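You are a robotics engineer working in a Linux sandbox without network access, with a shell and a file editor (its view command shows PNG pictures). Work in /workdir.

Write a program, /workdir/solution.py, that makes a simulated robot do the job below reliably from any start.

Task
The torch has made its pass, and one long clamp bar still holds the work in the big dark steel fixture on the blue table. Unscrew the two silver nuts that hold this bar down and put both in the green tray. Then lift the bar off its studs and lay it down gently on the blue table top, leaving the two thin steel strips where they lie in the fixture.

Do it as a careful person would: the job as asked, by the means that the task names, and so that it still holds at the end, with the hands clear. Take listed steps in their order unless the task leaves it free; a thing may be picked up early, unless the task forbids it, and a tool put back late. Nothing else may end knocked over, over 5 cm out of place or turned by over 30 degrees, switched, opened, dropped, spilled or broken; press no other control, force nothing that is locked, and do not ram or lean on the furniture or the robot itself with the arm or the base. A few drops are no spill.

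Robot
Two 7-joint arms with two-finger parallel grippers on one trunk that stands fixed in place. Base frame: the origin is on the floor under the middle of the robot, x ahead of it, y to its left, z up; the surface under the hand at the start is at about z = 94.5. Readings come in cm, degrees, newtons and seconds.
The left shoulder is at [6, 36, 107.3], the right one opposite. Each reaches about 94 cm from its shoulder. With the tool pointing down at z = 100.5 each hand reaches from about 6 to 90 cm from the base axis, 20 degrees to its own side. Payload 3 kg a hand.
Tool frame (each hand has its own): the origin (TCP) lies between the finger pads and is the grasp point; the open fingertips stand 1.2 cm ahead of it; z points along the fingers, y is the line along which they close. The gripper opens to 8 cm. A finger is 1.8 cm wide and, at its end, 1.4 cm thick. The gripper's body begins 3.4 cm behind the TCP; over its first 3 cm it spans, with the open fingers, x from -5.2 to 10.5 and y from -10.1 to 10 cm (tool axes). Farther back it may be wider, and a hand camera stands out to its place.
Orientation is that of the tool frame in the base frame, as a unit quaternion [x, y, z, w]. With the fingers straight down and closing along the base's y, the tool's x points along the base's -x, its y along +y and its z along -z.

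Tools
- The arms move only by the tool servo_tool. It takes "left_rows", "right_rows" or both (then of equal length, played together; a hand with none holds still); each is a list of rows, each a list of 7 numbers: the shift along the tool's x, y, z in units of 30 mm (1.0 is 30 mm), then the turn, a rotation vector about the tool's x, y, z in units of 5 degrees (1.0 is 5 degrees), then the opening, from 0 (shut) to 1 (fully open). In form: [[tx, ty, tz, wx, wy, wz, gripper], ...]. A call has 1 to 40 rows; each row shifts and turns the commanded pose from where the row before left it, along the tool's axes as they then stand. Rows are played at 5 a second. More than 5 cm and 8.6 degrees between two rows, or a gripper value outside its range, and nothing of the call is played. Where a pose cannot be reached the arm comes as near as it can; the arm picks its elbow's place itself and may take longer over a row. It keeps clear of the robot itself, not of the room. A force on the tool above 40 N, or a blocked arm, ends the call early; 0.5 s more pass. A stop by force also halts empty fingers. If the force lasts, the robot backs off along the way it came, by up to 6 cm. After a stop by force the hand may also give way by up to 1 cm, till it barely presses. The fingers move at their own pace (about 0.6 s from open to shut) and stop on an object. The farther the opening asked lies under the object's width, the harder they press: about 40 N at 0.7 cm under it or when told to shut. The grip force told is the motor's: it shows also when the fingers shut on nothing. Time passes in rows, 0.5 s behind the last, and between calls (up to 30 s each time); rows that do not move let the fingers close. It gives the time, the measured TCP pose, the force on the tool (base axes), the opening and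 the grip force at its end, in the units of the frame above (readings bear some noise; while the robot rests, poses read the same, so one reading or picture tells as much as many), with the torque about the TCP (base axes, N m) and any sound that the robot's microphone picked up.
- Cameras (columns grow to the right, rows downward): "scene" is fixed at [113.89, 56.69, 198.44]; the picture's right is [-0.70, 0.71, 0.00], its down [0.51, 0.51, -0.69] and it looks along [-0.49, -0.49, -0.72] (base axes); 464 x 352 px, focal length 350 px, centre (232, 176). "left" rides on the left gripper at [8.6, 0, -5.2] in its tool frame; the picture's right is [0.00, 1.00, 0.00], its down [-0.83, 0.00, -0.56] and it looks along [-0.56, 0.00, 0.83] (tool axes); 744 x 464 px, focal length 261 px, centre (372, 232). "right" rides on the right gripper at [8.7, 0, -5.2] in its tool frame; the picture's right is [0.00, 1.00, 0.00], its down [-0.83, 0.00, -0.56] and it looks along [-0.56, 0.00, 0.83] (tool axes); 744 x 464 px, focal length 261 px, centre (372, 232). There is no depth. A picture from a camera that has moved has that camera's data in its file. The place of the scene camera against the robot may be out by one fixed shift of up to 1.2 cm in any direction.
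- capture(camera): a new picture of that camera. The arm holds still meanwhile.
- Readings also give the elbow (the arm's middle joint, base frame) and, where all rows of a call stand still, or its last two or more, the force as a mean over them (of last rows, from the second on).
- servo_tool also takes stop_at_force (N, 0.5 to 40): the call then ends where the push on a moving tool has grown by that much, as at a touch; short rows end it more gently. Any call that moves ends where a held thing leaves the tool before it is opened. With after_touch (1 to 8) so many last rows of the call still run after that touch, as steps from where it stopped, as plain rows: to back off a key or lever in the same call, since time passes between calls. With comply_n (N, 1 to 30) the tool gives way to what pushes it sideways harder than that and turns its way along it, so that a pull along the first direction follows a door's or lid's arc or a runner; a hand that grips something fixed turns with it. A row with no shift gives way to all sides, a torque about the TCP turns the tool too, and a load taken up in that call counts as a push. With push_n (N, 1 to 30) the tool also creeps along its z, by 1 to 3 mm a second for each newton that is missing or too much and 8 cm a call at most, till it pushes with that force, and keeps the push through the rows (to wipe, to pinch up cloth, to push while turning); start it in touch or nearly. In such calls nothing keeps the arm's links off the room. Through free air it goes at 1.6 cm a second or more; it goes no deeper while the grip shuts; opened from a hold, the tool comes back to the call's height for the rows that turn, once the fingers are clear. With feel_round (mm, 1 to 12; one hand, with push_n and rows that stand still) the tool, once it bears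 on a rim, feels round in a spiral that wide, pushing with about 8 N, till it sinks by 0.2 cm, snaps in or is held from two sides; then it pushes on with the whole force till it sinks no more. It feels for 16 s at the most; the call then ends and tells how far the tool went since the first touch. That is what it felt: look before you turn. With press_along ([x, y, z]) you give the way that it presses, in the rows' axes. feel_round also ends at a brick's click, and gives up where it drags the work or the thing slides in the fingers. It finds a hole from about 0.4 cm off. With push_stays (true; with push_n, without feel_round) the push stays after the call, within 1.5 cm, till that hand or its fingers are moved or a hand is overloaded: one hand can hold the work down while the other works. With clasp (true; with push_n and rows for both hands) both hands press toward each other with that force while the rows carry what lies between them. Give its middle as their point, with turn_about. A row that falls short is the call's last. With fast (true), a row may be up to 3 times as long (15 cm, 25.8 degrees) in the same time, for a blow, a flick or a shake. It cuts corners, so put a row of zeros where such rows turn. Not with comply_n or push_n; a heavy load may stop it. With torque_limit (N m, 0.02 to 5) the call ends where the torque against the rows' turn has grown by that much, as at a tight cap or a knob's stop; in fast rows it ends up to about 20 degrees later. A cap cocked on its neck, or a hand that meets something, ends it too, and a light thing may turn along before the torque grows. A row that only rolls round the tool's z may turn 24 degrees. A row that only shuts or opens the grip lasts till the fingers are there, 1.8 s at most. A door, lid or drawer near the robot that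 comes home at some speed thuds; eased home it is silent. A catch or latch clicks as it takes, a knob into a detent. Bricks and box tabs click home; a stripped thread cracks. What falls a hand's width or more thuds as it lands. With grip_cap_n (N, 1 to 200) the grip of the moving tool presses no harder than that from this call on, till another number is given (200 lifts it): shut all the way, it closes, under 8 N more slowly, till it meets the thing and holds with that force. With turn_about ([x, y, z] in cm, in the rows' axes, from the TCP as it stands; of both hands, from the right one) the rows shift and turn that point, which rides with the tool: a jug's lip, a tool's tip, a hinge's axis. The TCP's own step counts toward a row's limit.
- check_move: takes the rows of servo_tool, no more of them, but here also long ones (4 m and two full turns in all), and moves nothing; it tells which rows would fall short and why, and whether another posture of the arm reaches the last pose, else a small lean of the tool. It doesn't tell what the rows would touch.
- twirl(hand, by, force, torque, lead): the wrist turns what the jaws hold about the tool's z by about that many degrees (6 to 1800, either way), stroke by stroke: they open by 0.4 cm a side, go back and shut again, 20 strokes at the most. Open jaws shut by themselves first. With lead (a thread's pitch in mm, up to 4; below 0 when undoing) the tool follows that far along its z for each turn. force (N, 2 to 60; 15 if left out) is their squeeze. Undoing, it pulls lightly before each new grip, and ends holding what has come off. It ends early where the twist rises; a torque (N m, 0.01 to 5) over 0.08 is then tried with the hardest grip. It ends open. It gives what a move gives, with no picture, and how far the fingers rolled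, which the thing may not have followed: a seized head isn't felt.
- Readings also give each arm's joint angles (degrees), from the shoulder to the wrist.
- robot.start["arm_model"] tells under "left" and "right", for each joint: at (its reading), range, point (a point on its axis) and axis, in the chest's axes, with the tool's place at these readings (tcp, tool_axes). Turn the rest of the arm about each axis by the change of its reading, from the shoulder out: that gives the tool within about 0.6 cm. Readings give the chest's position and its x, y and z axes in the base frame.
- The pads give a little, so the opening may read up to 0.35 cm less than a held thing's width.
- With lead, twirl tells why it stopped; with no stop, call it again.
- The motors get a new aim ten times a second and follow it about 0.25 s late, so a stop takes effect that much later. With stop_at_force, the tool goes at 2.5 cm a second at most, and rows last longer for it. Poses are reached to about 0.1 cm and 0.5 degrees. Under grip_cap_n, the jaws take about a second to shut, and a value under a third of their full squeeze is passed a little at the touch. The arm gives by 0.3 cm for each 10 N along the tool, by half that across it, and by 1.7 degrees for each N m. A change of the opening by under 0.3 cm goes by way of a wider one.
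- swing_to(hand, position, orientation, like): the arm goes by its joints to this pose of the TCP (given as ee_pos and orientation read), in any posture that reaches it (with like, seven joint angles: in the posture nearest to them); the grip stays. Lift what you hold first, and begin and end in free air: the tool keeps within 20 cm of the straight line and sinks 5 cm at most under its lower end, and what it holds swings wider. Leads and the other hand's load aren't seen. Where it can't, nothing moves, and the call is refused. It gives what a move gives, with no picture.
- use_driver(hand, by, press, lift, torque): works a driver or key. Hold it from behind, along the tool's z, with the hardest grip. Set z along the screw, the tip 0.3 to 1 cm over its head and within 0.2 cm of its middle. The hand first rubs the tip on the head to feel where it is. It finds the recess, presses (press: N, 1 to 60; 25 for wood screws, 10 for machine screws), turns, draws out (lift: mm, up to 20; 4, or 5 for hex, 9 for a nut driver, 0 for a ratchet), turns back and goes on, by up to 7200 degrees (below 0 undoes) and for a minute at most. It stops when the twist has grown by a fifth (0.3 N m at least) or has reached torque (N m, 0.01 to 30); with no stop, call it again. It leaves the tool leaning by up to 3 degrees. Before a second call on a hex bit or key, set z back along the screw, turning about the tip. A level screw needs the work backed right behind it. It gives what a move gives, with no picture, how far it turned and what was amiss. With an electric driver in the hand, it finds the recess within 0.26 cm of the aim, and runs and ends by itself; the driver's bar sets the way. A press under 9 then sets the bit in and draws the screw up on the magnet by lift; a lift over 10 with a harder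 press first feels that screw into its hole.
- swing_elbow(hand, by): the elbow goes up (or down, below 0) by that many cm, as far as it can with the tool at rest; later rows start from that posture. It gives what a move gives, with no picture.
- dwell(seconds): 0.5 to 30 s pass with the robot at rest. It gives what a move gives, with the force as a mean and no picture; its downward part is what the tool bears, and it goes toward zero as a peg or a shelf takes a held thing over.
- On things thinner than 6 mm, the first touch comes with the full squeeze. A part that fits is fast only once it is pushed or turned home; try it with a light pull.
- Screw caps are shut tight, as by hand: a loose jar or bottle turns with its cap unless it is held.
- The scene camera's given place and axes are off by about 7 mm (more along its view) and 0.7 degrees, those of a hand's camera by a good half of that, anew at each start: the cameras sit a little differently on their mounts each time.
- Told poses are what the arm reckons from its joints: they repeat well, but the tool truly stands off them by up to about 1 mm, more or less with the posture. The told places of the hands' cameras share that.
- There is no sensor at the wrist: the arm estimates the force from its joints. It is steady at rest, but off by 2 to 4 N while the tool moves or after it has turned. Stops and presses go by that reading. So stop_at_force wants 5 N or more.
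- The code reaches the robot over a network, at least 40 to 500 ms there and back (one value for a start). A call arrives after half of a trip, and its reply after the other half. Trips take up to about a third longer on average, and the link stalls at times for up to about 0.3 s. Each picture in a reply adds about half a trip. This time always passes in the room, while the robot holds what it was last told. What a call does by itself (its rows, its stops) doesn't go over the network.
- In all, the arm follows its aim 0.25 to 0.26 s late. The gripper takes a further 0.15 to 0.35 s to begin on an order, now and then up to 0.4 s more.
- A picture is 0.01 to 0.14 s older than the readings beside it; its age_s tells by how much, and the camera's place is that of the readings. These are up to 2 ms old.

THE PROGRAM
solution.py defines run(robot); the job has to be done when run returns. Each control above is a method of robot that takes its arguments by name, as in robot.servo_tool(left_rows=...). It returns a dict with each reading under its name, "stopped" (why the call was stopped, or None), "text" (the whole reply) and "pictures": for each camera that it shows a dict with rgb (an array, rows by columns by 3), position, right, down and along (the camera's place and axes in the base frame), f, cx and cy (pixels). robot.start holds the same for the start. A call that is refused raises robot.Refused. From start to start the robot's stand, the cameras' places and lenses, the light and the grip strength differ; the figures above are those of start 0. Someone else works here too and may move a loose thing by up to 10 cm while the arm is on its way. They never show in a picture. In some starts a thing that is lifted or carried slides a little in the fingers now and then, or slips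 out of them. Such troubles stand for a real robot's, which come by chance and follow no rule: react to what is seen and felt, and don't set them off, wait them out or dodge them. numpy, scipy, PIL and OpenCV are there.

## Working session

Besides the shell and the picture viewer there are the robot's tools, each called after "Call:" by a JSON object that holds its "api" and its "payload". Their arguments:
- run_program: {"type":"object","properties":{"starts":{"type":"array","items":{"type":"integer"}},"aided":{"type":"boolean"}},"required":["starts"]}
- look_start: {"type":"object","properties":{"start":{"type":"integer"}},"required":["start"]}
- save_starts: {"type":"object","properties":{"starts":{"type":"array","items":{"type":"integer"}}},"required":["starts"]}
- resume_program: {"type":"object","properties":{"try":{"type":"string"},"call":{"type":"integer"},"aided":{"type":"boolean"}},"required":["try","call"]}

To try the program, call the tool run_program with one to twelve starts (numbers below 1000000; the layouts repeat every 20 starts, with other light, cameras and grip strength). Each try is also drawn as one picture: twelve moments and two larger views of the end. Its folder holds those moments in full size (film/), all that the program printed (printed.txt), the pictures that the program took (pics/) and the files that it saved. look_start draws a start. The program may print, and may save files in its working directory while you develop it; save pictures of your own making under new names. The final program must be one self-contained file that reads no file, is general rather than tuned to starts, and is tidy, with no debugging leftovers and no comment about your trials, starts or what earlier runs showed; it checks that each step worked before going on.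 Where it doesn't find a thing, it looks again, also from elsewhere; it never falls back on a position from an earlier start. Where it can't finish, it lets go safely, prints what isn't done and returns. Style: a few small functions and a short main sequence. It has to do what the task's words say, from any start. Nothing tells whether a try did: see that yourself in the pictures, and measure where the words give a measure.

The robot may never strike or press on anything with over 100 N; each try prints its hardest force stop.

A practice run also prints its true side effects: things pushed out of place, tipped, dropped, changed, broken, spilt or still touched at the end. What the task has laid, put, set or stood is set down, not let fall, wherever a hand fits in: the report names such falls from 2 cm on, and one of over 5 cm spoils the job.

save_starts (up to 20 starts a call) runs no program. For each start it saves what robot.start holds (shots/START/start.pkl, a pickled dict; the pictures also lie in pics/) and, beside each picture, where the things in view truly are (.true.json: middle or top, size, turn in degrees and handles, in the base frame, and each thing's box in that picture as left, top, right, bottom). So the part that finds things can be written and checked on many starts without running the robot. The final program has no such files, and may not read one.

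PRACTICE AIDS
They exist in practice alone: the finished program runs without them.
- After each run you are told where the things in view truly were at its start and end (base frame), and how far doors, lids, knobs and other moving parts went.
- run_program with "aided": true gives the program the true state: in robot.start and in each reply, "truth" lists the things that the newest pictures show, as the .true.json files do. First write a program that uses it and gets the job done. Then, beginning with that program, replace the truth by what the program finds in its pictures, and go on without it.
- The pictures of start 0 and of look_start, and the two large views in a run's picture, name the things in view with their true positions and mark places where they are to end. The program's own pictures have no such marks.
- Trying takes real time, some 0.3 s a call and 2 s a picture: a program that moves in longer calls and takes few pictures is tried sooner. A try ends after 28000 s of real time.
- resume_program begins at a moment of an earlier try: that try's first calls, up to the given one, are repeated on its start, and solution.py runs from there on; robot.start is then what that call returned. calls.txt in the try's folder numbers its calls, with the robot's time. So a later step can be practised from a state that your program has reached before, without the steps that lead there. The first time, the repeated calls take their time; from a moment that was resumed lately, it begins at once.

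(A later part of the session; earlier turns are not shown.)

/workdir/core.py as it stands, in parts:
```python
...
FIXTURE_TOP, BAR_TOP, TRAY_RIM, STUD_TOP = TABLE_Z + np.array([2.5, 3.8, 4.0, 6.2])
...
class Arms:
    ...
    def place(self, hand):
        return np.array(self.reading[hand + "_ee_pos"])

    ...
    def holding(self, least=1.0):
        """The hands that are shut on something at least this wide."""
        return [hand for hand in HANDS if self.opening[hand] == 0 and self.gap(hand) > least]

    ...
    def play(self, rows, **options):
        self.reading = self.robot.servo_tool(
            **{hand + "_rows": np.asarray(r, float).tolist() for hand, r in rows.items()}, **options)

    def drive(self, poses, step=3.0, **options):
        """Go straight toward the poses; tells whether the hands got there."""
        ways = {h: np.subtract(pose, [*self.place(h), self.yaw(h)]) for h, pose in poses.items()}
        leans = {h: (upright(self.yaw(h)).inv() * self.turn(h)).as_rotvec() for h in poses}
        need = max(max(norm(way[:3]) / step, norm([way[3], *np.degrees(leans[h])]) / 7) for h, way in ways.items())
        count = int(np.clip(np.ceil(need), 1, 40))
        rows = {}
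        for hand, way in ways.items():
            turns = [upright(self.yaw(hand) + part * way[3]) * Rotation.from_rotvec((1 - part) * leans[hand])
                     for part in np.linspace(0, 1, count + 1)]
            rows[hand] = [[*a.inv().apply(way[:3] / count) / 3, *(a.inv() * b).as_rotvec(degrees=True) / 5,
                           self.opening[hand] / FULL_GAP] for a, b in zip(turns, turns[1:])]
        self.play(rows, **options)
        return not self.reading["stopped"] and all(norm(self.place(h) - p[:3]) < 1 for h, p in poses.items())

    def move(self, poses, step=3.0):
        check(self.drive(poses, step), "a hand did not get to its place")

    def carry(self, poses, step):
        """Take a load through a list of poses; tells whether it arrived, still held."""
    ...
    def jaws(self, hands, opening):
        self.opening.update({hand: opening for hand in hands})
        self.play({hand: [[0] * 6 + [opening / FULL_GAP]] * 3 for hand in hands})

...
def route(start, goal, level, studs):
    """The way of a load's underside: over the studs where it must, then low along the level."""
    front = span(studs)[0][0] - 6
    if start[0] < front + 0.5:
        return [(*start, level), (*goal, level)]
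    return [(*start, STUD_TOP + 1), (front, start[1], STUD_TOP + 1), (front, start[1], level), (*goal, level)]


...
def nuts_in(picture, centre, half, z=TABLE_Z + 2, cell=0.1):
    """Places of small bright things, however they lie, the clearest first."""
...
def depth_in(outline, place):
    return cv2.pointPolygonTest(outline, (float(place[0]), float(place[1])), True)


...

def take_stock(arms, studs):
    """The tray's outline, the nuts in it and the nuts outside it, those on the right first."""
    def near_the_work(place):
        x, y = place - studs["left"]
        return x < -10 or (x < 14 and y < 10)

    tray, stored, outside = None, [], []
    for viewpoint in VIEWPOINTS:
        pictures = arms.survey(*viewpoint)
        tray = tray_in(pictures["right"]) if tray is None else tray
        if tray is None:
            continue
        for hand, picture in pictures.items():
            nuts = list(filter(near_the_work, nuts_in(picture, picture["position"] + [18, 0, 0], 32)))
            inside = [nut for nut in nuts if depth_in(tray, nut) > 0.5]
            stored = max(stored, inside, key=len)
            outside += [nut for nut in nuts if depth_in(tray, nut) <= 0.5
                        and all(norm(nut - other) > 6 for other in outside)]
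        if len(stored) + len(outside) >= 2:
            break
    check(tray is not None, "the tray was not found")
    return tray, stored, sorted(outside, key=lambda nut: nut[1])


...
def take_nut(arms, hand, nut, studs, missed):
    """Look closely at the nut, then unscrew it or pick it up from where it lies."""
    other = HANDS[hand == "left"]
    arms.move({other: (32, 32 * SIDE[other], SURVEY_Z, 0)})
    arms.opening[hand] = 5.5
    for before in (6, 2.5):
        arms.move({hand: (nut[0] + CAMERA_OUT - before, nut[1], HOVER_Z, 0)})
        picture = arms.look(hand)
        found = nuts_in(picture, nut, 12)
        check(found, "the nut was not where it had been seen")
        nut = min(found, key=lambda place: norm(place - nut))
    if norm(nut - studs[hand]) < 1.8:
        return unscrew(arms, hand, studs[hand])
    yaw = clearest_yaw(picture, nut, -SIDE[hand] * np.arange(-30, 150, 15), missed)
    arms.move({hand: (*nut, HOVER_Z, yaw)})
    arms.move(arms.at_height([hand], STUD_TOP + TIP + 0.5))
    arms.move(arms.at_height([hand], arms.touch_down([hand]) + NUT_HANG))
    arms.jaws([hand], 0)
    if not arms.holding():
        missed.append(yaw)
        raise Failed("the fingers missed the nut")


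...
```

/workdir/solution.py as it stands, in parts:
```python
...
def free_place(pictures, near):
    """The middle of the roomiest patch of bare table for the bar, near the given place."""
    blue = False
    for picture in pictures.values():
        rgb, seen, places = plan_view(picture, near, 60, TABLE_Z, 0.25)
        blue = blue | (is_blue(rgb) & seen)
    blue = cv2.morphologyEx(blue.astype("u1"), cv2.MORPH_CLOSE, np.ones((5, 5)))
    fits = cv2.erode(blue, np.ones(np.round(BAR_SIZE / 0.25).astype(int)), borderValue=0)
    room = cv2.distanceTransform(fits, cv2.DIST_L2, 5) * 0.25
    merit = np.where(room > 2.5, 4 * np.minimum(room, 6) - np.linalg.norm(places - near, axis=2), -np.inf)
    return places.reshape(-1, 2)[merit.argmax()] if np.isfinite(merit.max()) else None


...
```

```bash
cd /workdir && python - <<'EOF'
s=open('core.py').read()
def rep(a,b):
    global s
    assert s.count(a)==1,(a,s.count(a)); s=s.replace(a,b)
rep('''        self.play(rows, **options)
        return not self.reading["stopped"] and all(norm(self.place(h) - p[:3]) < 1 for h, p in poses.items())
''','''        self.play(rows, **options)
        if not self.reading["stopped"]:
            return all(norm(self.place(hand) - pose[:3]) < 1 for hand, pose in poses.items())
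        if self.holding():
            self.jaws(self.holding(), 0)    # fingers that have lost their load take a moment to shut
        return False
''')
rep('''    return [(*start, STUD_TOP + 1), (front, start[1], STUD_TOP + 1), (front, start[1], level), (*goal, level)]
''','''    high = STUD_TOP + 0.7
    return [(*start, high), (front, start[1], high), (front, start[1], level), (*goal, level)]
''')
rep('''def take_stock(arms, studs):
    """The tray's outline, the nuts in it and the nuts outside it, those on the right first."""
    def near_the_work(place):
        x, y = place - studs["left"]
        return x < -10 or (x < 14 and y < 10)

''','''def near_the_work(places, studs):
    """Leaves out the bright fittings of the torch, on the left, and of the jig behind the fixture."""
    offsets = [place - studs["left"] for place in places]
    return [place for place, (x, y) in zip(places, offsets) if x < -10 or (x < 14 and y < 10)]


def take_stock(arms, studs):
    """The tray's outline, the nuts in it and the nuts outside it, those on the right first."""
''')
rep('''        for hand, picture in pictures.items():
            nuts = list(filter(near_the_work, nuts_in(picture, picture["position"] + [18, 0, 0], 32)))
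            inside = [nut for nut in nuts if depth_in(tray, nut) > 0.5]
            stored = max(stored, inside, key=len)
            outside += [nut for nut in nuts if depth_in(tray, nut) <= 0.5
                        and all(norm(nut - other) > 6 for other in outside)]
''','''        for picture in pictures.values():
            nuts = near_the_work(nuts_in(picture, picture["position"] + [18, 0, 0], 36), studs)
            stored = max(stored, [nut for nut in nuts if depth_in(tray, nut) > 1.2], key=len)
            outside += [nut for nut in nuts
                        if depth_in(tray, nut) <= 1.2 and all(norm(nut - other) > 6 for other in outside)]
''')
rep("found = nuts_in(picture, nut, 12)","found = near_the_work(nuts_in(picture, nut, 12), studs)")
rep("studs[hand]) < 1.8","studs[hand]) < 1.2")
open('core.py','w').write(s)
EOF
cat core.py shim.py > solution.py && python -c "import solution"
```

```text
(no output)
```

Call:
{"api": "run_program", "payload": {"starts": [20,21,22,23]}}

```text
start 20: the program ran to its end; ended at 1961 s after 242 calls; force stops 1, the hardest at 44 N; side effects: none; picture: runs/008_start20/film.png
truly, at the start (base frame, cm): steel clamping fixture middle [62.6, 0.8, 97.6], turned -90.0 degrees; clamp bar middle [57.6, 0.8, 97.8], turned -90.0 degrees; blue table top [63.0, 0.0, 94.5], turned -90.0 degrees; steel coupon middle [58.8, 0.8, 97.1], turned -90.0 degrees; steel coupon middle [66.4, 0.8, 97.1], turned -90.0 degrees; flange nut middle [57.6, 19.6, 99.0], turned -90.0 degrees; flange nut middle [57.6, -18.0, 99.0], turned -90.0 degrees; green finished work tray middle [45.5, -43.0, 96.5], turned -90.0 degrees; cover glass drawer middle [64.0, 51.4, 104.7], slid to -0.0 (shut 0.0, open 8.2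); red weld button middle [80.9, 47.5, 108.8], slid to -0.0 (shut 0.0, open 0.5); jig bolt middle [91.2, 4.9, 97.4], turned -90.0 degrees; laser welding torch middle [87.9, 53.3, 105.8], turned -99.0 degrees
truly, at the end (base frame, cm): steel clamping fixture middle [62.6, 0.8, 97.6], turned -90.0 degrees; clamp bar middle [41.5, 1.0, 95.0], turned -91.0 degrees; blue table top [63.0, 0.0, 94.5], turned -90.0 degrees; steel coupon middle [58.8, 0.8, 97.1], turned -90.0 degrees; steel coupon middle [66.4, 0.8, 97.1], turned -90.0 degrees; flange nut middle [45.1, -38.6, 95.6], turned -31.0 degrees; green finished work tray middle [45.5, -43.0, 96.5], turned -90.0 degrees; flange nut middle [44.5, -46.7, 95.6], turned -150.0 degrees; cover glass drawer middle [64.0, 51.4, 104.7], slid to -0.0 (shut 0.0, open 8.2)
truly, parts that move: cover glass drawer slides from 0 (shut) to 82 (open) mm: -0 at the start, -0 to -0 on the way, -0 at the end; red weld button slides from 0 (shut) to 5 (open) mm: -0 at the start, -0 to -0 on the way, -0 at the end
Looking again: the nut did not come off
Looking again: the nut was lost on its way
Looking again: the bar's end could not be gripped again
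Looking again: the fingers missed the bar
Looking again: the fingers missed the bar
Looking again: the fingers missed the bar
Looking again: the fingers missed the bar
Not done: laying the bar on the table (the bar could not be brought to its place)

start 21: the program ran to its end; ended at 969 s after 117 calls; force stops 0; side effects: none; picture: runs/008_start21/film.png
truly, at the start (base frame, cm): steel clamping fixture middle [57.6, 0.8, 97.6], turned -90.0 degrees; clamp bar middle [52.6, 0.8, 97.8], turned -90.0 degrees; blue table top [58.0, 0.0, 94.5], turned -90.0 degrees; steel coupon middle [53.8, 0.8, 97.1], turned -90.0 degrees; steel coupon middle [61.4, 0.8, 97.1], turned -90.0 degrees; flange nut middle [52.6, 19.6, 99.0], turned -90.0 degrees; flange nut middle [52.6, -18.0, 99.0], turned -90.0 degrees; cover glass drawer middle [59.0, 51.5, 104.7], slid to -0.0 (shut 0.0, open 8.2); red weld button middle [75.9, 47.6, 108.8], slid to -0.0 (shut 0.0, open 0.5); laser welding torch middle [82.9, 53.3, 105.8], turned -99.0 degrees; green finished work tray middle [40.5, -43.0, 96.5], turned -90.0 degrees; jig bolt middle [86.2, 4.9, 97.4], turned -90.0 degrees; curved steel piece middle [88.8, 0.8, 97.4], turned -90.0 degrees; square steel workpiece middle [88.1, 0.8, 95.8], turned -90.0 degrees; jig bolt middle [86.2, -3.3, 97.4], turned -90.0 degrees
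truly, at the end (base frame, cm): steel clamping fixture middle [57.6, 0.8, 97.6], turned -90.0 degrees; clamp bar middle [32.8, 0.9, 95.0], turned -90.0 degrees; blue table top [58.0, 0.0, 94.5], turned -90.0 degrees; steel coupon middle [53.8, 0.8, 97.1], turned -90.0 degrees; steel coupon middle [61.4, 0.8, 97.1], turned -90.0 degrees; flange nut middle [41.2, -39.7, 95.6], turned -149.0 degrees; green finished work tray middle [40.5, -43.0, 96.5], turned -90.0 degrees; flange nut middle [40.9, -47.7, 95.6], turned 90.0 degrees
truly, parts that move: cover glass drawer slides from 0 (shut) to 82 (open) mm: -0 at the start, -0 to -0 on the way, -0 at the end; red weld button slides from 0 (shut) to 5 (open) mm: -0 at the start, -0 to -0 on the way, -0 at the end

start 22: the program ran to its end; ended at 950 s after 123 calls; force stops 0; side effects: none; picture: runs/008_start22/film.png
truly, at the start (base frame, cm): steel clamping fixture middle [62.6, 5.8, 97.6], turned -90.0 degrees; clamp bar middle [57.6, 5.8, 97.8], turned -90.0 degrees; blue table top [63.0, 5.0, 94.5], turned -90.0 degrees; steel coupon middle [58.8, 5.8, 97.1], turned -90.0 degrees; steel coupon middle [66.4, 5.8, 97.1], turned -90.0 degrees; flange nut middle [57.6, 24.6, 99.0], turned -90.0 degrees; flange nut middle [57.6, -13.0, 99.0], turned -90.0 degrees; cover glass drawer middle [64.0, 56.4, 104.7], slid to -0.0 (shut 0.0, open 8.2); red weld button middle [80.9, 52.5, 108.8], slid to -0.0 (shut 0.0, open 0.5); green finished work tray middle [45.5, -38.0, 96.5], turned -90.0 degrees; laser welding torch middle [87.9, 58.3, 105.8], turned -99.0 degrees
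truly, at the end (base frame, cm): steel clamping fixture middle [62.6, 5.8, 97.6], turned -90.0 degrees; clamp bar middle [37.3, 5.7, 95.0], turned -89.0 degrees; blue table top [63.0, 5.0, 94.5], turned -90.0 degrees; steel coupon middle [58.8, 5.8, 97.1], turned -90.0 degrees; steel coupon middle [66.4, 5.8, 97.1], turned -90.0 degrees; flange nut middle [44.7, -32.8, 95.6], turned -149.0 degrees; green finished work tray middle [45.5, -38.0, 96.5], turned -90.0 degrees; flange nut middle [44.3, -40.8, 95.6], turned 90.0 degrees
truly, parts that move: cover glass drawer slides from 0 (shut) to 82 (open) mm: -0 at the start, -0 to -0 on the way, -0 at the end; red weld button slides from 0 (shut) to 5 (open) mm: -0 at the start, -0 to -0 on the way, -0 at the end

start 23: the program ran to its end; ended at 916 s after 123 calls; force stops 0; side effects: none; picture: runs/008_start23/film.png
truly, at the start (base frame, cm): steel clamping fixture middle [62.6, 0.8, 97.6], turned -90.0 degrees; clamp bar middle [57.6, 0.8, 97.8], turned -90.0 degrees; blue table top [63.0, 0.0, 94.5], turned -90.0 degrees; steel coupon middle [58.8, 0.8, 97.1], turned -90.0 degrees; steel coupon middle [66.4, 0.8, 97.1], turned -90.0 degrees; flange nut middle [57.6, -18.0, 99.0], turned -90.0 degrees; flange nut middle [57.6, 19.6, 99.0], turned -90.0 degrees; cover glass drawer middle [64.0, 51.5, 104.7], slid to -0.0 (shut 0.0, open 8.2); red weld button middle [80.9, 47.6, 108.8], slid to -0.0 (shut 0.0, open 0.5); green finished work tray middle [45.5, -43.0, 96.5], turned -90.0 degrees; jig bolt middle [91.2, -3.3, 97.4], turned -90.0 degrees
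truly, at the end (base frame, cm): steel clamping fixture middle [62.6, 0.8, 97.6], turned -90.0 degrees; clamp bar middle [37.9, 0.8, 95.0], turned -90.0 degrees; blue table top [63.0, 0.0, 94.5], turned -90.0 degrees; steel coupon middle [58.8, 0.8, 97.1], turned -90.0 degrees; steel coupon middle [66.4, 0.8, 97.1], turned -90.0 degrees; flange nut middle [45.1, -38.9, 95.6], turned -151.0 degrees; green finished work tray middle [45.5, -43.0, 96.5], turned -90.0 degrees; flange nut middle [45.3, -47.1, 95.6], turned 90.0 degrees
truly, parts that move: cover glass drawer slides from 0 (shut) to 82 (open) mm: -0 at the start, -0 to -0 on the way, -0 at the end; red weld button slides from 0 (shut) to 5 (open) mm: -0 at the start, -0 to -0 on the way, -0 at the end
```

```bash
cd /workdir && grep -v " cap " runs/008_start20/log.txt | cut -c1-250 | sed -n '14,100p'
```

```text
15 servo r t22 [32.02, -23.89, 124.55] -0 F[-0.9, 2.3, 0.4] gap 7.99 0  
16 servo l t23 [32.01, 24.0, 124.44] 0 F[-0.4, -0.4, 0.8] gap 7.99 0  
16 servo r t23 [32.01, -23.98, 124.56] 0 F[-1.0, 1.8, 0.6] gap 7.99 0  
19 servo l t25 [32.0, 24.0, 124.45] 0 F[-0.7, -0.4, 0.9] gap 7.99 0  
19 servo r t25 [32.01, -23.98, 124.44] 0 F[-1.6, 1.9, 0.9] gap 7.99 0  
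20 servo l t27 [52.92, 17.9, 124.75] -0 F[-1.7, 0.8, 1.3] gap 7.99 0  
20 servo r t27 [52.89, -18.01, 124.58] 0 F[-0.2, 1.2, 0.1] gap 7.99 0  
23 servo l t30 [32.06, 32.01, 124.28] -0 F[0.0, -0.1, 0.5] gap 7.99 0  
24 servo r t32 [60.86, -17.7, 110.41] 0 F[-0.9, 1.5, 0.0] gap 5.51 0  
26 servo r t33 [64.06, -17.56, 110.59] -0 F[0.7, 0.8, -0.8] gap 5.51 0  
28 servo r t35 [57.63, -17.89, 110.48] -0 F[0.7, 1.3, 0.3] gap 5.51 0  
29 servo r t36 [57.61, -17.85, 101.87] 0 F[-0.9, 1.1, 0.5] gap 5.51 0  
30 servo r t39 [57.58, -17.8, 99.56] 0 F[0.2, -0.3, -0.2] gap 5.51 0 T stopped in row 12 (right hand): the force on the tool changed by as much as was asked; the commanded pose now lies on the row's line, as far along as the tool got
31 servo r t40 [57.69, -17.93, 100.02] 0 F[0.6, 0.2, -2.3] gap 5.51 0  
32 servo r t41 [57.7, -17.95, 100.01] 0 F[0.6, -1.5, -1.2] gap 2.34 21  
33 twirl r t90 [57.56, -17.93, 100.3] -34 F[0.6, 0.6, -0.2] gap 3.67 0  fingers rolled: -330.0 | strokes: 7 | stopped: it turns too hard, or the strokes slip, at about 0.48 N m
34 twirl r t127 [57.61, -17.97, 100.5] 88 F[0.9, 0.1, -1.1] gap 4.14 0  fingers rolled: -284.0 | strokes: 5 | stopped: it turns too hard, or the strokes slip, at about 0.40 N m
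35 twirl r t183 [57.64, -17.97, 100.61] -27 F[1.8, 0.1, -0.9] gap 4.18 0  fingers rolled: -223.0 | strokes: 7 | stopped: it turns too hard, or the strokes slip, at about 0.54 N m
36 twirl r t248 [57.64, -17.93, 100.9] -117 F[0.5, -0.3, -1.1] gap 4.18 0  fingers rolled: -513.0 | strokes: 9
37 twirl r t286 [57.61, -17.9, 101.0] 79 F[1.0, 1.3, -1.0] gap 3.64 0  fingers rolled: -84.0 | strokes: 4 | stopped: it turns too hard, or the strokes slip, at about 0.61 N m
38 twirl r t364 [57.61, -17.94, 100.97] 121 F[-1.2, 1.6, -1.5] gap 4.0 0  fingers rolled: -589.0 | strokes: 6
39 twirl r t399 [57.55, -17.89, 100.79] 142 F[0.3, 0.5, -1.2] gap 3.67 0  fingers rolled: -80.0 | strokes: 4 | stopped: it turns too hard, or the strokes slip, at about 0.59 N m
40 twirl r t461 [57.64, -17.93, 100.97] 79 F[0.0, 0.7, -1.0] gap 4.03 0  fingers rolled: -285.0 | strokes: 8 | stopped: it turns too hard, or the strokes slip, at about 0.44 N m
41 twirl r t539 [58.04, -18.59, 100.84] 122 F[0.7, 1.2, -1.8] gap 4.0 0  fingers rolled: -589.0 | strokes: 6
42 twirl r t596 [59.05, -18.9, 101.07] -31 F[0.6, 0.6, -0.2] gap 3.71 0  fingers rolled: -103.0 | strokes: 4 | stopped: it turns too hard, or the strokes slip, at about 0.37 N m
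43 servo r t597 [59.07, -18.86, 101.05] -31 F[1.4, 1.2, 2.1] gap 0.0 17 T stopped in row 3 (right hand): the force on the tool changed by as much as was asked; the commanded pose now lies on the row's line, as far along as the tool got
44 servo r t598 [58.98, -18.94, 110.4] -31 F[0.7, 1.5, -0.9] gap 0.0 16  
45 servo l t600 [32.05, 31.99, 124.5] -0 F[-1.7, -0.1, 0.1] gap 7.99 0  
45 servo r t600 [58.94, -18.91, 124.49] -31 F[-0.4, 2.1, -1.2] gap 0.0 16  
46 servo l t603 [32.01, 24.01, 124.5] -0 F[-2.6, 1.9, -0.8] gap 7.99 0  
46 servo r t603 [32.0, -24.04, 124.45] -0 F[-0.3, 1.1, -1.2] gap 0.0 16  
49 servo l t604 [31.99, 24.03, 124.51] -0 F[-1.5, 0.5, 0.3] gap 7.99 0  
49 servo r t604 [32.02, -23.99, 124.56] -0 F[-1.0, 0.3, -0.5] gap 0.0 16  
50 servo l t607 [52.95, 18.01, 124.54] 0 F[-1.2, -0.8, 1.0] gap 7.99 0  
50 servo r t607 [52.87, -17.92, 124.68] 0 F[-0.3, 0.8, -0.2] gap 0.0 16  
53 servo l t611 [32.07, 31.94, 124.41] -0 F[-2.5, -0.2, -0.4] gap 7.99 0  
54 servo r t614 [60.97, -17.72, 110.48] -0 F[-1.4, -0.2, -0.1] gap 5.51 0  
56 servo r t615 [63.96, -17.51, 110.45] 0 F[-1.2, 1.1, -1.1] gap 5.51 0  
58 servo r t616 [57.77, -17.91, 110.54] -0 F[0.7, 0.6, -0.4] gap 5.51 0  
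59 servo r t617 [57.71, -17.78, 101.96] -0 F[-0.3, 1.3, 0.7] gap 5.51 0  
60 servo r t621 [57.7, -17.84, 99.55] -0 F[0.3, -1.6, -1.2] gap 5.51 0 T stopped in row 13 (right hand): the force on the tool changed by as much as was asked; the commanded pose now lies on the row's line, as far along as the tool got
61 servo r t622 [57.68, -17.87, 100.0] -0 F[0.0, -1.6, -1.7] gap 5.51 0  
62 servo r t623 [57.67, -17.96, 100.0] 0 F[-1.1, -2.8, -0.9] gap 2.41 21  
63 twirl r t645 [57.6, -17.93, 99.99] 93 F[0.1, -0.6, -0.9] gap 3.78 0  fingers rolled: -60.0 | strokes: 4 | stopped: it turns too hard, or the strokes slip, at about 0.59 N m
64 twirl r t680 [57.58, -18.09, 100.05] 78 F[-0.7, -0.3, -2.0] gap 4.18 0  fingers rolled: -126.0 | strokes: 5 | stopped: it turns too hard, or the strokes slip, at about 0.48 N m
65 twirl r t714 [57.55, -18.02, 100.18] 45 F[-1.4, -0.9, -0.3] gap 4.03 0  fingers rolled: -134.0 | strokes: 5 | stopped: it turns too hard, or the strokes slip, at about 0.29 N m
66 twirl r t780 [57.6, -18.01, 100.38] 81 F[-0.4, -2.0, -1.8] gap 4.14 0  fingers rolled: -460.0 | strokes: 8
67 twirl r t850 [57.62, -17.94, 100.95] -149 F[-1.3, -0.5, -2.0] gap 3.71 0  fingers rolled: -851.0 | strokes: 7
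68 twirl r t912 [57.58, -17.98, 101.37] -159 F[-1.5, 0.4, -0.6] gap 3.71 0  fingers rolled: -710.0 | strokes: 5
69 twirl r t987 [57.6, -17.95, 101.84] -159 F[0.3, -1.5, -2.2] gap 3.64 0  fingers rolled: -900.0 | strokes: 6
70 twirl r t1063 [57.57, -17.95, 102.35] -158 F[0.9, -1.2, -1.0] gap 3.71 0  fingers rolled: -900.0 | strokes: 6
71 twirl r t1124 [57.54, -17.97, 102.76] -158 F[0.4, -0.9, -2.3] gap 3.71 0  fingers rolled: -720.0 | strokes: 5
72 twirl r t1156 [57.58, -17.92, 103.44] -158 F[-1.4, -3.3, -3.2] gap 2.3 21  fingers rolled: -360.0 | strokes: 3 | stopped: it has come off its thread and is still held
73 servo r t1157 [57.59, -17.91, 103.12] -158 F[0.4, -2.4, -1.9] gap 2.3 21  
74 servo r t1158 [51.71, -17.92, 103.02] -158 F[-0.2, -0.4, -0.8] gap 2.3 22  
75 servo r t1159 [51.57, -17.93, 101.2] -158 F[0.5, -0.6, -0.1] gap 2.3 21  
76 servo r t1165 [44.98, -46.71, 101.3] 0 F[0.4, -0.6, -0.7] gap 2.3 22  
78 servo r t1170 [45.09, -46.74, 97.34] 0 F[-1.7, -0.7, -2.1] gap 2.3 22 T stopped in row 18 (right hand): the force on the tool changed by as much as was asked; the commanded pose now lies on the row's line, as far along as the tool got
79 servo r t1171 [45.1, -46.75, 97.35] 0 F[-2.0, -0.3, -1.8] gap 2.3 21  
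80 servo r t1172 [45.1, -46.75, 97.36] 0 F[-2.1, -0.5, -1.4] gap 4.32 0  
81 servo r t1174 [45.02, -46.73, 110.52] 0 F[0.3, 0.2, -2.7] gap 4.32 0  
82 servo l t1176 [32.08, 31.95, 124.51] -0 F[-1.4, 0.6, 0.2] gap 7.99 0  
82 servo r t1176 [45.08, -46.76, 124.5] -0 F[-0.5, 0.1, -1.5] gap 4.32 0  
83 servo l t1179 [32.01, 23.99, 124.52] 0 F[-1.4, 0.7, -0.1] gap 7.99 0  
83 servo r t1179 [31.98, -24.05, 124.45] 0 F[-0.4, -0.2, -1.5] gap 4.32 0  
86 servo l t1181 [32.02, 23.99, 124.52] 0 F[-2.1, 0.5, 0.2] gap 7.99 0  
86 servo r t1181 [31.9, -24.07, 124.46] 0 F[0.1, -0.3, -1.2] gap 4.32 0  
87 servo l t1184 [52.94, 17.92, 124.66] -0 F[-1.8, 1.3, 0.8] gap 7.99 0  
87 servo r t1184 [52.9, -17.96, 124.54] 0 F[-1.5, 0.4, -1.6] gap 4.32 0  
90 servo r t1186 [31.99, -32.07, 124.4] 0 F[-1.3, -0.1, -1.8] gap 4.32 0  
91 servo l t1189 [60.69, 19.71, 110.49] -0 F[-1.3, 1.3, 0.7] gap 5.51 0  
93 servo l t1190 [63.8, 19.72, 110.53] -0 F[-3.4, 0.2, 2.0] gap 5.51 0  
95 servo l t1192 [57.74, 19.72, 110.54] 0 F[-0.4, 0.3, -0.2] gap 5.51 0  
96 servo l t1193 [57.63, 19.56, 101.85] -0 F[-1.1, 0.9, 1.1] gap 5.51 0  
97 servo l t1196 [57.66, 19.65, 99.52] -0 F[2.3, -1.1, 1.3] gap 5.51 0 T stopped in row 11 (left hand): the force on the tool changed by as much as was asked; the commanded pose now lies on the row's line, as far along as the tool got
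98 servo l t1197 [57.67, 19.68, 100.06] -0 F[0.6, -1.1, -0.2] gap 5.51 0  
99 servo l t1199 [57.7, 19.59, 100.04] -0 F[2.0, -3.7, -0.4] gap 2.34 21  
100 twirl l t1273 [57.65, 19.57, 100.26] 142 F[-10.0, -2.1, -0.2] gap 3.71 0  fingers rolled: -272.0 | strokes: 8 | stopped: it turns too hard, or the strokes slip, at about 0.61 N m
101 twirl l t1336 [57.61, 19.6, 100.54] -53 F[-4.5, -1.9, 0.3] gap 4.14 0  fingers rolled: -531.0 | strokes: 8
102 twirl l t1401 [57.66, 19.65, 100.94] 77 F[6.6, 0.6, -0.2] gap 3.64 0  fingers rolled: -850.0 | strokes: 6
103 twirl l t1477 [57.61, 19.6, 101.46] 77 F[6.7, 1.9, -0.6] gap 3.64 0  fingers rolled: -900.0 | strokes: 6
104 twirl l t1552 [57.6, 19.6, 101.99] 77 F[7.4, 1.0, 0.4] gap 3.64 0  fingers rolled: -900.0 | strokes: 6
105 twirl l t1614 [57.59, 19.61, 102.41] 77 F[6.1, 1.7, -1.5] gap 3.64 0  fingers rolled: -720.0 | strokes: 5
106 twirl l t1676 [57.61, 19.6, 102.9] 78 F[6.0, 0.3, -0.3] gap 3.64 0  fingers rolled: -720.0 | strokes: 5
107 twirl l t1694 [57.64, 19.6, 103.52] 78 F[6.2, 1.3, -1.8] gap 2.3 21  fingers rolled: -180.0 | strokes: 2 | stopped: it has come off its thread and is still held
108 servo l t1695 [57.61, 19.58, 103.0] 78 F[5.0, 0.4, 0.0] gap 2.34 21  
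109 servo l t1696 [57.55, 19.59, 102.99] 78 F[6.8, 1.2, 0.2] gap 2.34 21  stops so far: 1, the hardest at 44 N | stopped in row 2 (left hand): the force on the tool passed its limit at 44 N (the readings are from after the stop); the commanded pose i
```

View /workdir/runs/008_start20/film.png

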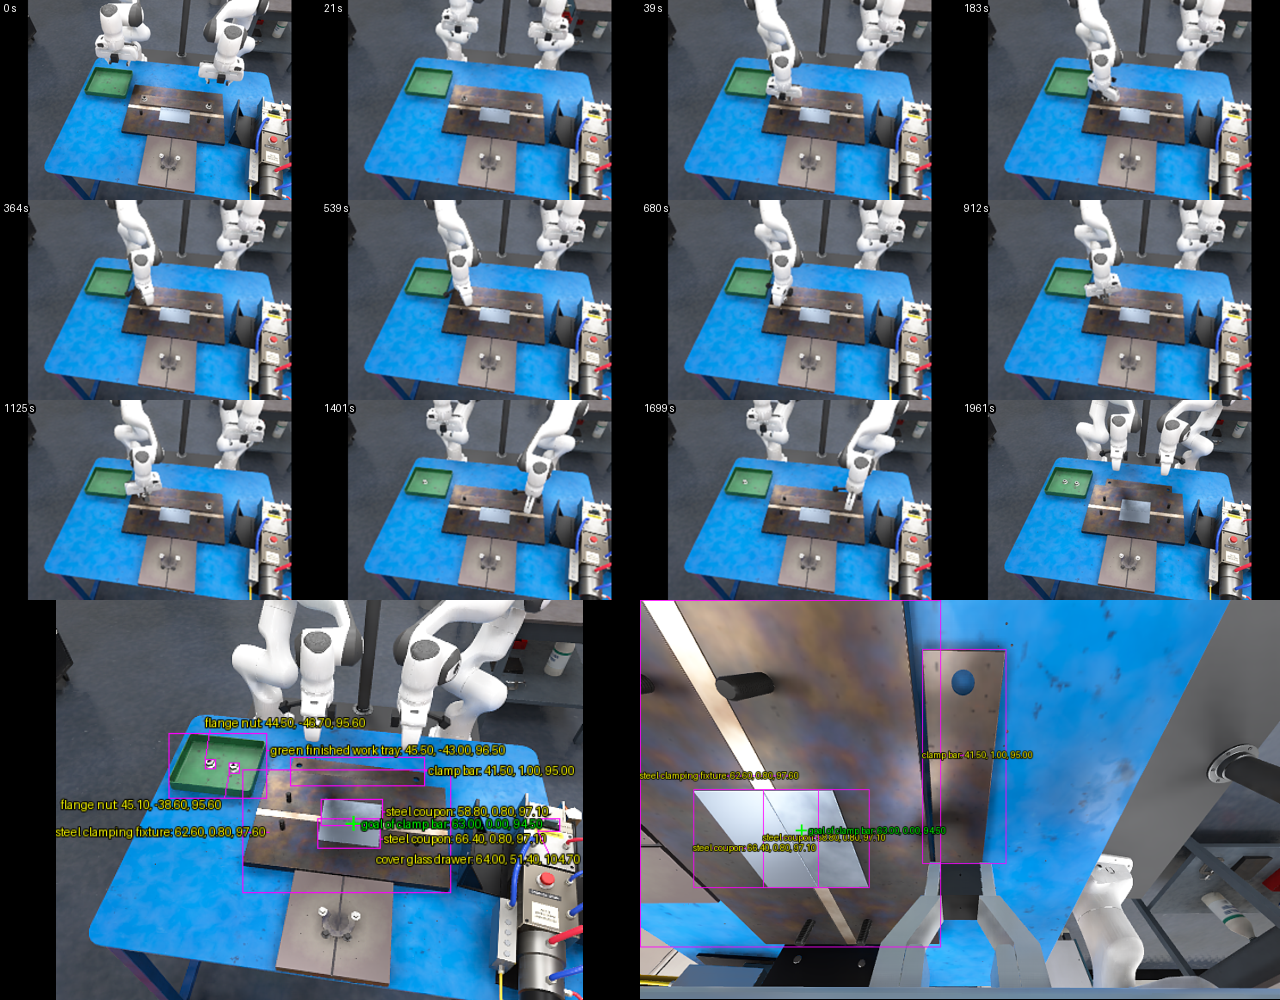

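```bash
cd /workdir && grep -v " cap " runs/008_start20/log.txt | sed -e 's/the force on the tool changed by as much as was asked.*/TOUCH/' -e 's/; the commanded pose.*//' | cut -c1-170 | awk '$1>=110 && $1<=114 || $1>=158 && $1<=205'
```

```text
110 servo l t1697 [57.54, 19.61, 103.14] 78 F[9.1, 0.7, -1.3] gap 2.34 21  stops so far: 1, the hardest at 44 N
111 servo l t1698 [57.53, 19.58, 102.99] 78 F[4.4, -0.2, 0.3] gap 2.34 21 T stops so far: 1, the hardest at 44 N | stopped in row 2 (left hand): TOUCH
112 servo l t1699 [57.53, 19.58, 102.99] 78 F[4.1, -0.3, 0.0] gap 2.34 21  stops so far: 1, the hardest at 44 N
113 servo l t1701 [57.43, 19.57, 103.0] 78 F[0.7, -0.3, 1.2] gap 4.32 0  stops so far: 1, the hardest at 44 N
114 servo l t1702 [57.47, 19.58, 110.51] 78 F[1.1, -1.5, 0.4] gap 4.32 0  stops so far: 1, the hardest at 44 N
158 servo r t1823 [37.19, 1.18, 96.22] 45 F[1.4, 1.6, -1.6] gap 2.34 21  stops so far: 1, the hardest at 44 N
159 servo r t1824 [37.17, 1.2, 101.1] 45 F[-0.8, 1.0, -2.4] gap 2.34 21  stops so far: 1, the hardest at 44 N
160 servo r t1829 [44.87, -38.7, 101.13] 0 F[-0.5, 1.8, -2.8] gap 2.34 21  stops so far: 1, the hardest at 44 N
162 servo r t1834 [44.96, -38.63, 96.64] 0 F[1.1, 0.4, 1.1] gap 2.34 21 T stops so far: 1, the hardest at 44 N | stopped in row 20 (right hand): TOUCH
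163 servo r t1836 [44.96, -38.63, 96.64] 0 F[0.8, 0.7, 1.5] gap 2.34 21  stops so far: 1, the hardest at 44 N
164 servo r t1837 [44.96, -38.63, 96.64] 0 F[0.9, 0.4, 1.3] gap 4.36 0  stops so far: 1, the hardest at 44 N
165 servo r t1839 [44.95, -38.58, 110.49] 0 F[0.4, -1.4, 0.4] gap 4.36 0  stops so far: 1, the hardest at 44 N
166 servo l t1841 [31.95, 32.12, 124.5] 0 F[-0.4, 0.7, -0.6] gap 4.36 0  stops so far: 1, the hardest at 44 N
166 servo r t1841 [44.99, -38.61, 124.49] 0 F[0.6, -0.7, 1.0] gap 4.36 0  stops so far: 1, the hardest at 44 N
167 servo l t1843 [31.99, 23.91, 124.5] 0 F[-0.4, 2.6, -0.1] gap 4.36 0  stops so far: 1, the hardest at 44 N
167 servo r t1843 [32.06, -24.0, 124.48] -0 F[0.1, -0.9, 0.0] gap 4.36 0  stops so far: 1, the hardest at 44 N
170 servo l t1845 [31.96, 23.96, 124.51] 0 F[-1.1, 1.6, -0.6] gap 4.36 0  stops so far: 1, the hardest at 44 N
170 servo r t1845 [32.06, -24.0, 124.48] -0 F[0.4, -1.3, 0.7] gap 4.36 0  stops so far: 1, the hardest at 44 N
171 servo l t1846 [31.97, 23.95, 124.51] -0 F[-1.6, 1.5, -0.3] gap 4.36 0  stops so far: 1, the hardest at 44 N
171 servo r t1846 [31.99, -24.0, 124.53] -0 F[0.0, -1.3, 1.1] gap 4.36 0  stops so far: 1, the hardest at 44 N
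174 servo l t1849 [57.64, 14.01, 112.37] -90 F[-7.8, -1.8, -0.2] gap 7.96 0  stops so far: 1, the hardest at 44 N
174 servo r t1849 [57.53, -12.01, 112.33] 90 F[0.3, -1.2, 1.0] gap 7.96 0  stops so far: 1, the hardest at 44 N
175 servo l t1851 [57.76, 13.9, 103.69] -90 F[-8.3, -0.6, 0.0] gap 7.96 0  stops so far: 1, the hardest at 44 N
175 servo r t1851 [57.71, -12.2, 103.63] 90 F[0.6, -1.0, 0.7] gap 7.96 0  stops so far: 1, the hardest at 44 N
176 servo l t1856 [57.73, 13.94, 98.26] -90 F[-0.3, 1.0, 1.8] gap 7.96 0 T stops so far: 1, the hardest at 44 N | stopped in row 25 (left hand): TOUCH
176 servo r t1856 [57.65, -12.14, 98.27] 90 F[0.1, -0.1, 2.4] gap 7.96 0 T stops so far: 1, the hardest at 44 N | stopped in row 25 (left hand): TOUCH
177 servo l t1857 [57.59, 13.9, 98.36] -90 F[-0.4, -1.2, -0.1] gap 7.96 0  stops so far: 1, the hardest at 44 N
177 servo r t1857 [57.68, -12.14, 98.36] 90 F[0.2, -0.3, 0.7] gap 7.96 0  stops so far: 1, the hardest at 44 N
178 servo l t1859 [57.6, 13.89, 98.37] -90 F[-0.8, -1.6, -0.6] gap 6.98 20  stops so far: 1, the hardest at 44 N
178 servo r t1859 [57.67, -12.13, 98.37] 90 F[-2.5, -0.1, 0.8] gap 6.98 21  stops so far: 1, the hardest at 44 N
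179 servo l t1860 [57.67, 13.87, 102.77] -90 F[0.6, 0.6, -13.5] gap 6.98 21  stops so far: 1, the hardest at 44 N
179 servo r t1860 [57.75, -12.17, 102.74] 90 F[-0.3, -1.8, -10.4] gap 6.98 20  stops so far: 1, the hardest at 44 N
180 servo l t1862 [51.64, 13.86, 102.68] -90 F[0.0, 2.9, -12.3] gap 6.98 21  stops so far: 1, the hardest at 44 N
180 servo r t1862 [51.63, -12.15, 102.77] 90 F[1.7, -2.1, -10.7] gap 6.98 21  stops so far: 1, the hardest at 44 N
181 servo l t1865 [51.6, 13.91, 99.63] -90 F[-1.8, 0.4, -10.7] gap 6.98 21  stops so far: 1, the hardest at 44 N
181 servo r t1865 [51.69, -12.07, 99.6] 90 F[0.3, -1.8, -11.6] gap 6.98 22  stops so far: 1, the hardest at 44 N
182 servo l t1867 [44.43, 13.73, 100.09] -90 F[-0.1, -0.9, 0.1] gap 1.98 0  stops so far: 1, the hardest at 44 N | stopped in row 10 (left hand): the held thing left the 
182 servo r t1867 [44.48, -12.03, 99.48] 89 F[0.6, -1.2, -13.3] gap 6.98 21  stops so far: 1, the hardest at 44 N | stopped in row 10 (left hand): the held thing left the
183 servo l t1868 [44.49, 13.76, 100.04] -90 F[0.1, -0.2, -1.3] gap 0.0 11  stops so far: 1, the hardest at 44 N
183 servo r t1868 [44.66, -12.03, 99.43] 89 F[0.5, -0.8, -13.7] gap 6.98 21  stops so far: 1, the hardest at 44 N
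184 servo l t1870 [44.53, 13.74, 100.01] -90 F[0.9, -1.1, -0.5] gap 7.99 0  stops so far: 1, the hardest at 44 N
185 servo l t1872 [44.48, 13.8, 99.5] -90 F[-1.5, 1.0, 0.7] gap 7.99 0 T stops so far: 1, the hardest at 44 N | stopped in row 5 (left hand): TOUCH
186 servo r t1873 [44.63, -12.05, 99.31] 89 F[1.2, -1.7, -14.1] gap 6.98 21  stops so far: 1, the hardest at 44 N
187 servo l t1875 [44.49, 13.78, 99.48] -90 F[-1.8, -0.2, 1.0] gap 0.0 16  stops so far: 1, the hardest at 44 N
188 servo l t1877 [44.43, 13.76, 99.48] -90 F[-0.3, 0.6, 0.6] gap 7.99 0  stops so far: 1, the hardest at 44 N
189 servo l t1878 [44.55, 13.73, 99.42] -90 F[-0.7, 1.4, 1.3] gap 7.99 0 T stops so far: 1, the hardest at 44 N | stopped in row 4 (left hand): TOUCH
190 servo r t1879 [44.61, -12.07, 99.19] 89 F[0.4, -0.7, -13.7] gap 6.98 21  stops so far: 1, the hardest at 44 N
191 servo l t1881 [44.5, 13.8, 99.43] -90 F[-2.4, 0.0, -0.6] gap 0.0 16  stops so far: 1, the hardest at 44 N
192 servo l t1883 [44.5, 13.77, 99.43] -90 F[-1.6, -0.2, -0.6] gap 7.96 0  stops so far: 1, the hardest at 44 N
193 servo l t1884 [44.57, 13.74, 99.37] -90 F[0.4, 1.0, 1.5] gap 7.96 0 T stops so far: 1, the hardest at 44 N | stopped in row 3 (left hand): TOUCH
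194 servo r t1886 [44.58, -12.1, 99.08] 89 F[0.8, 0.3, -14.3] gap 6.98 21  stops so far: 1, the hardest at 44 N
195 servo l t1888 [44.54, 13.76, 99.38] -90 F[0.6, 1.0, 0.5] gap 0.0 14  stops so far: 1, the hardest at 44 N
196 servo l t1890 [44.51, 13.74, 99.36] -90 F[1.1, 0.5, -0.6] gap 7.99 0  stops so far: 1, the hardest at 44 N
197 servo l t1891 [44.57, 13.73, 99.34] -90 F[-1.8, -0.6, 1.0] gap 7.99 0 T stops so far: 1, the hardest at 44 N | stopped in row 3 (left hand): TOUCH
198 servo r t1892 [44.54, -12.09, 98.98] 89 F[1.4, 0.4, -14.6] gap 6.98 21  stops so far: 1, the hardest at 44 N
199 servo l t1894 [44.54, 13.79, 99.35] -90 F[-0.3, -1.1, 1.2] gap 0.0 16  stops so far: 1, the hardest at 44 N
200 servo r t1896 [44.58, -12.13, 98.6] 89 F[-1.7, 0.4, -8.9] gap 6.98 21 T stops so far: 1, the hardest at 44 N | stopped in row 5 (right hand): TOUCH
201 servo r t1897 [44.58, -12.13, 98.6] 89 F[-2.0, 0.7, -9.4] gap 6.98 21  stops so far: 1, the hardest at 44 N
202 servo r t1898 [44.56, -12.13, 98.62] 89 F[-0.4, -0.7, 0.6] gap 7.99 0  stops so far: 1, the hardest at 44 N
203 servo l t1900 [44.49, 13.85, 110.35] -90 F[-1.1, -0.9, 0.8] gap 0.0 17  stops so far: 1, the hardest at 44 N
203 servo r t1900 [44.5, -12.19, 110.49] 89 F[-2.3, 0.0, 0.9] gap 7.99 0  stops so far: 1, the hardest at 44 N
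204 servo l t1901 [44.51, 13.85, 112.48] -90 F[-0.6, -0.2, 0.4] gap 0.0 17  stops so far: 1, the hardest at 44 N
204 servo r t1901 [44.48, -12.12, 112.48] 90 F[-0.7, -0.1, 0.2] gap 7.99 0  stops so far: 1, the hardest at 44 N
```

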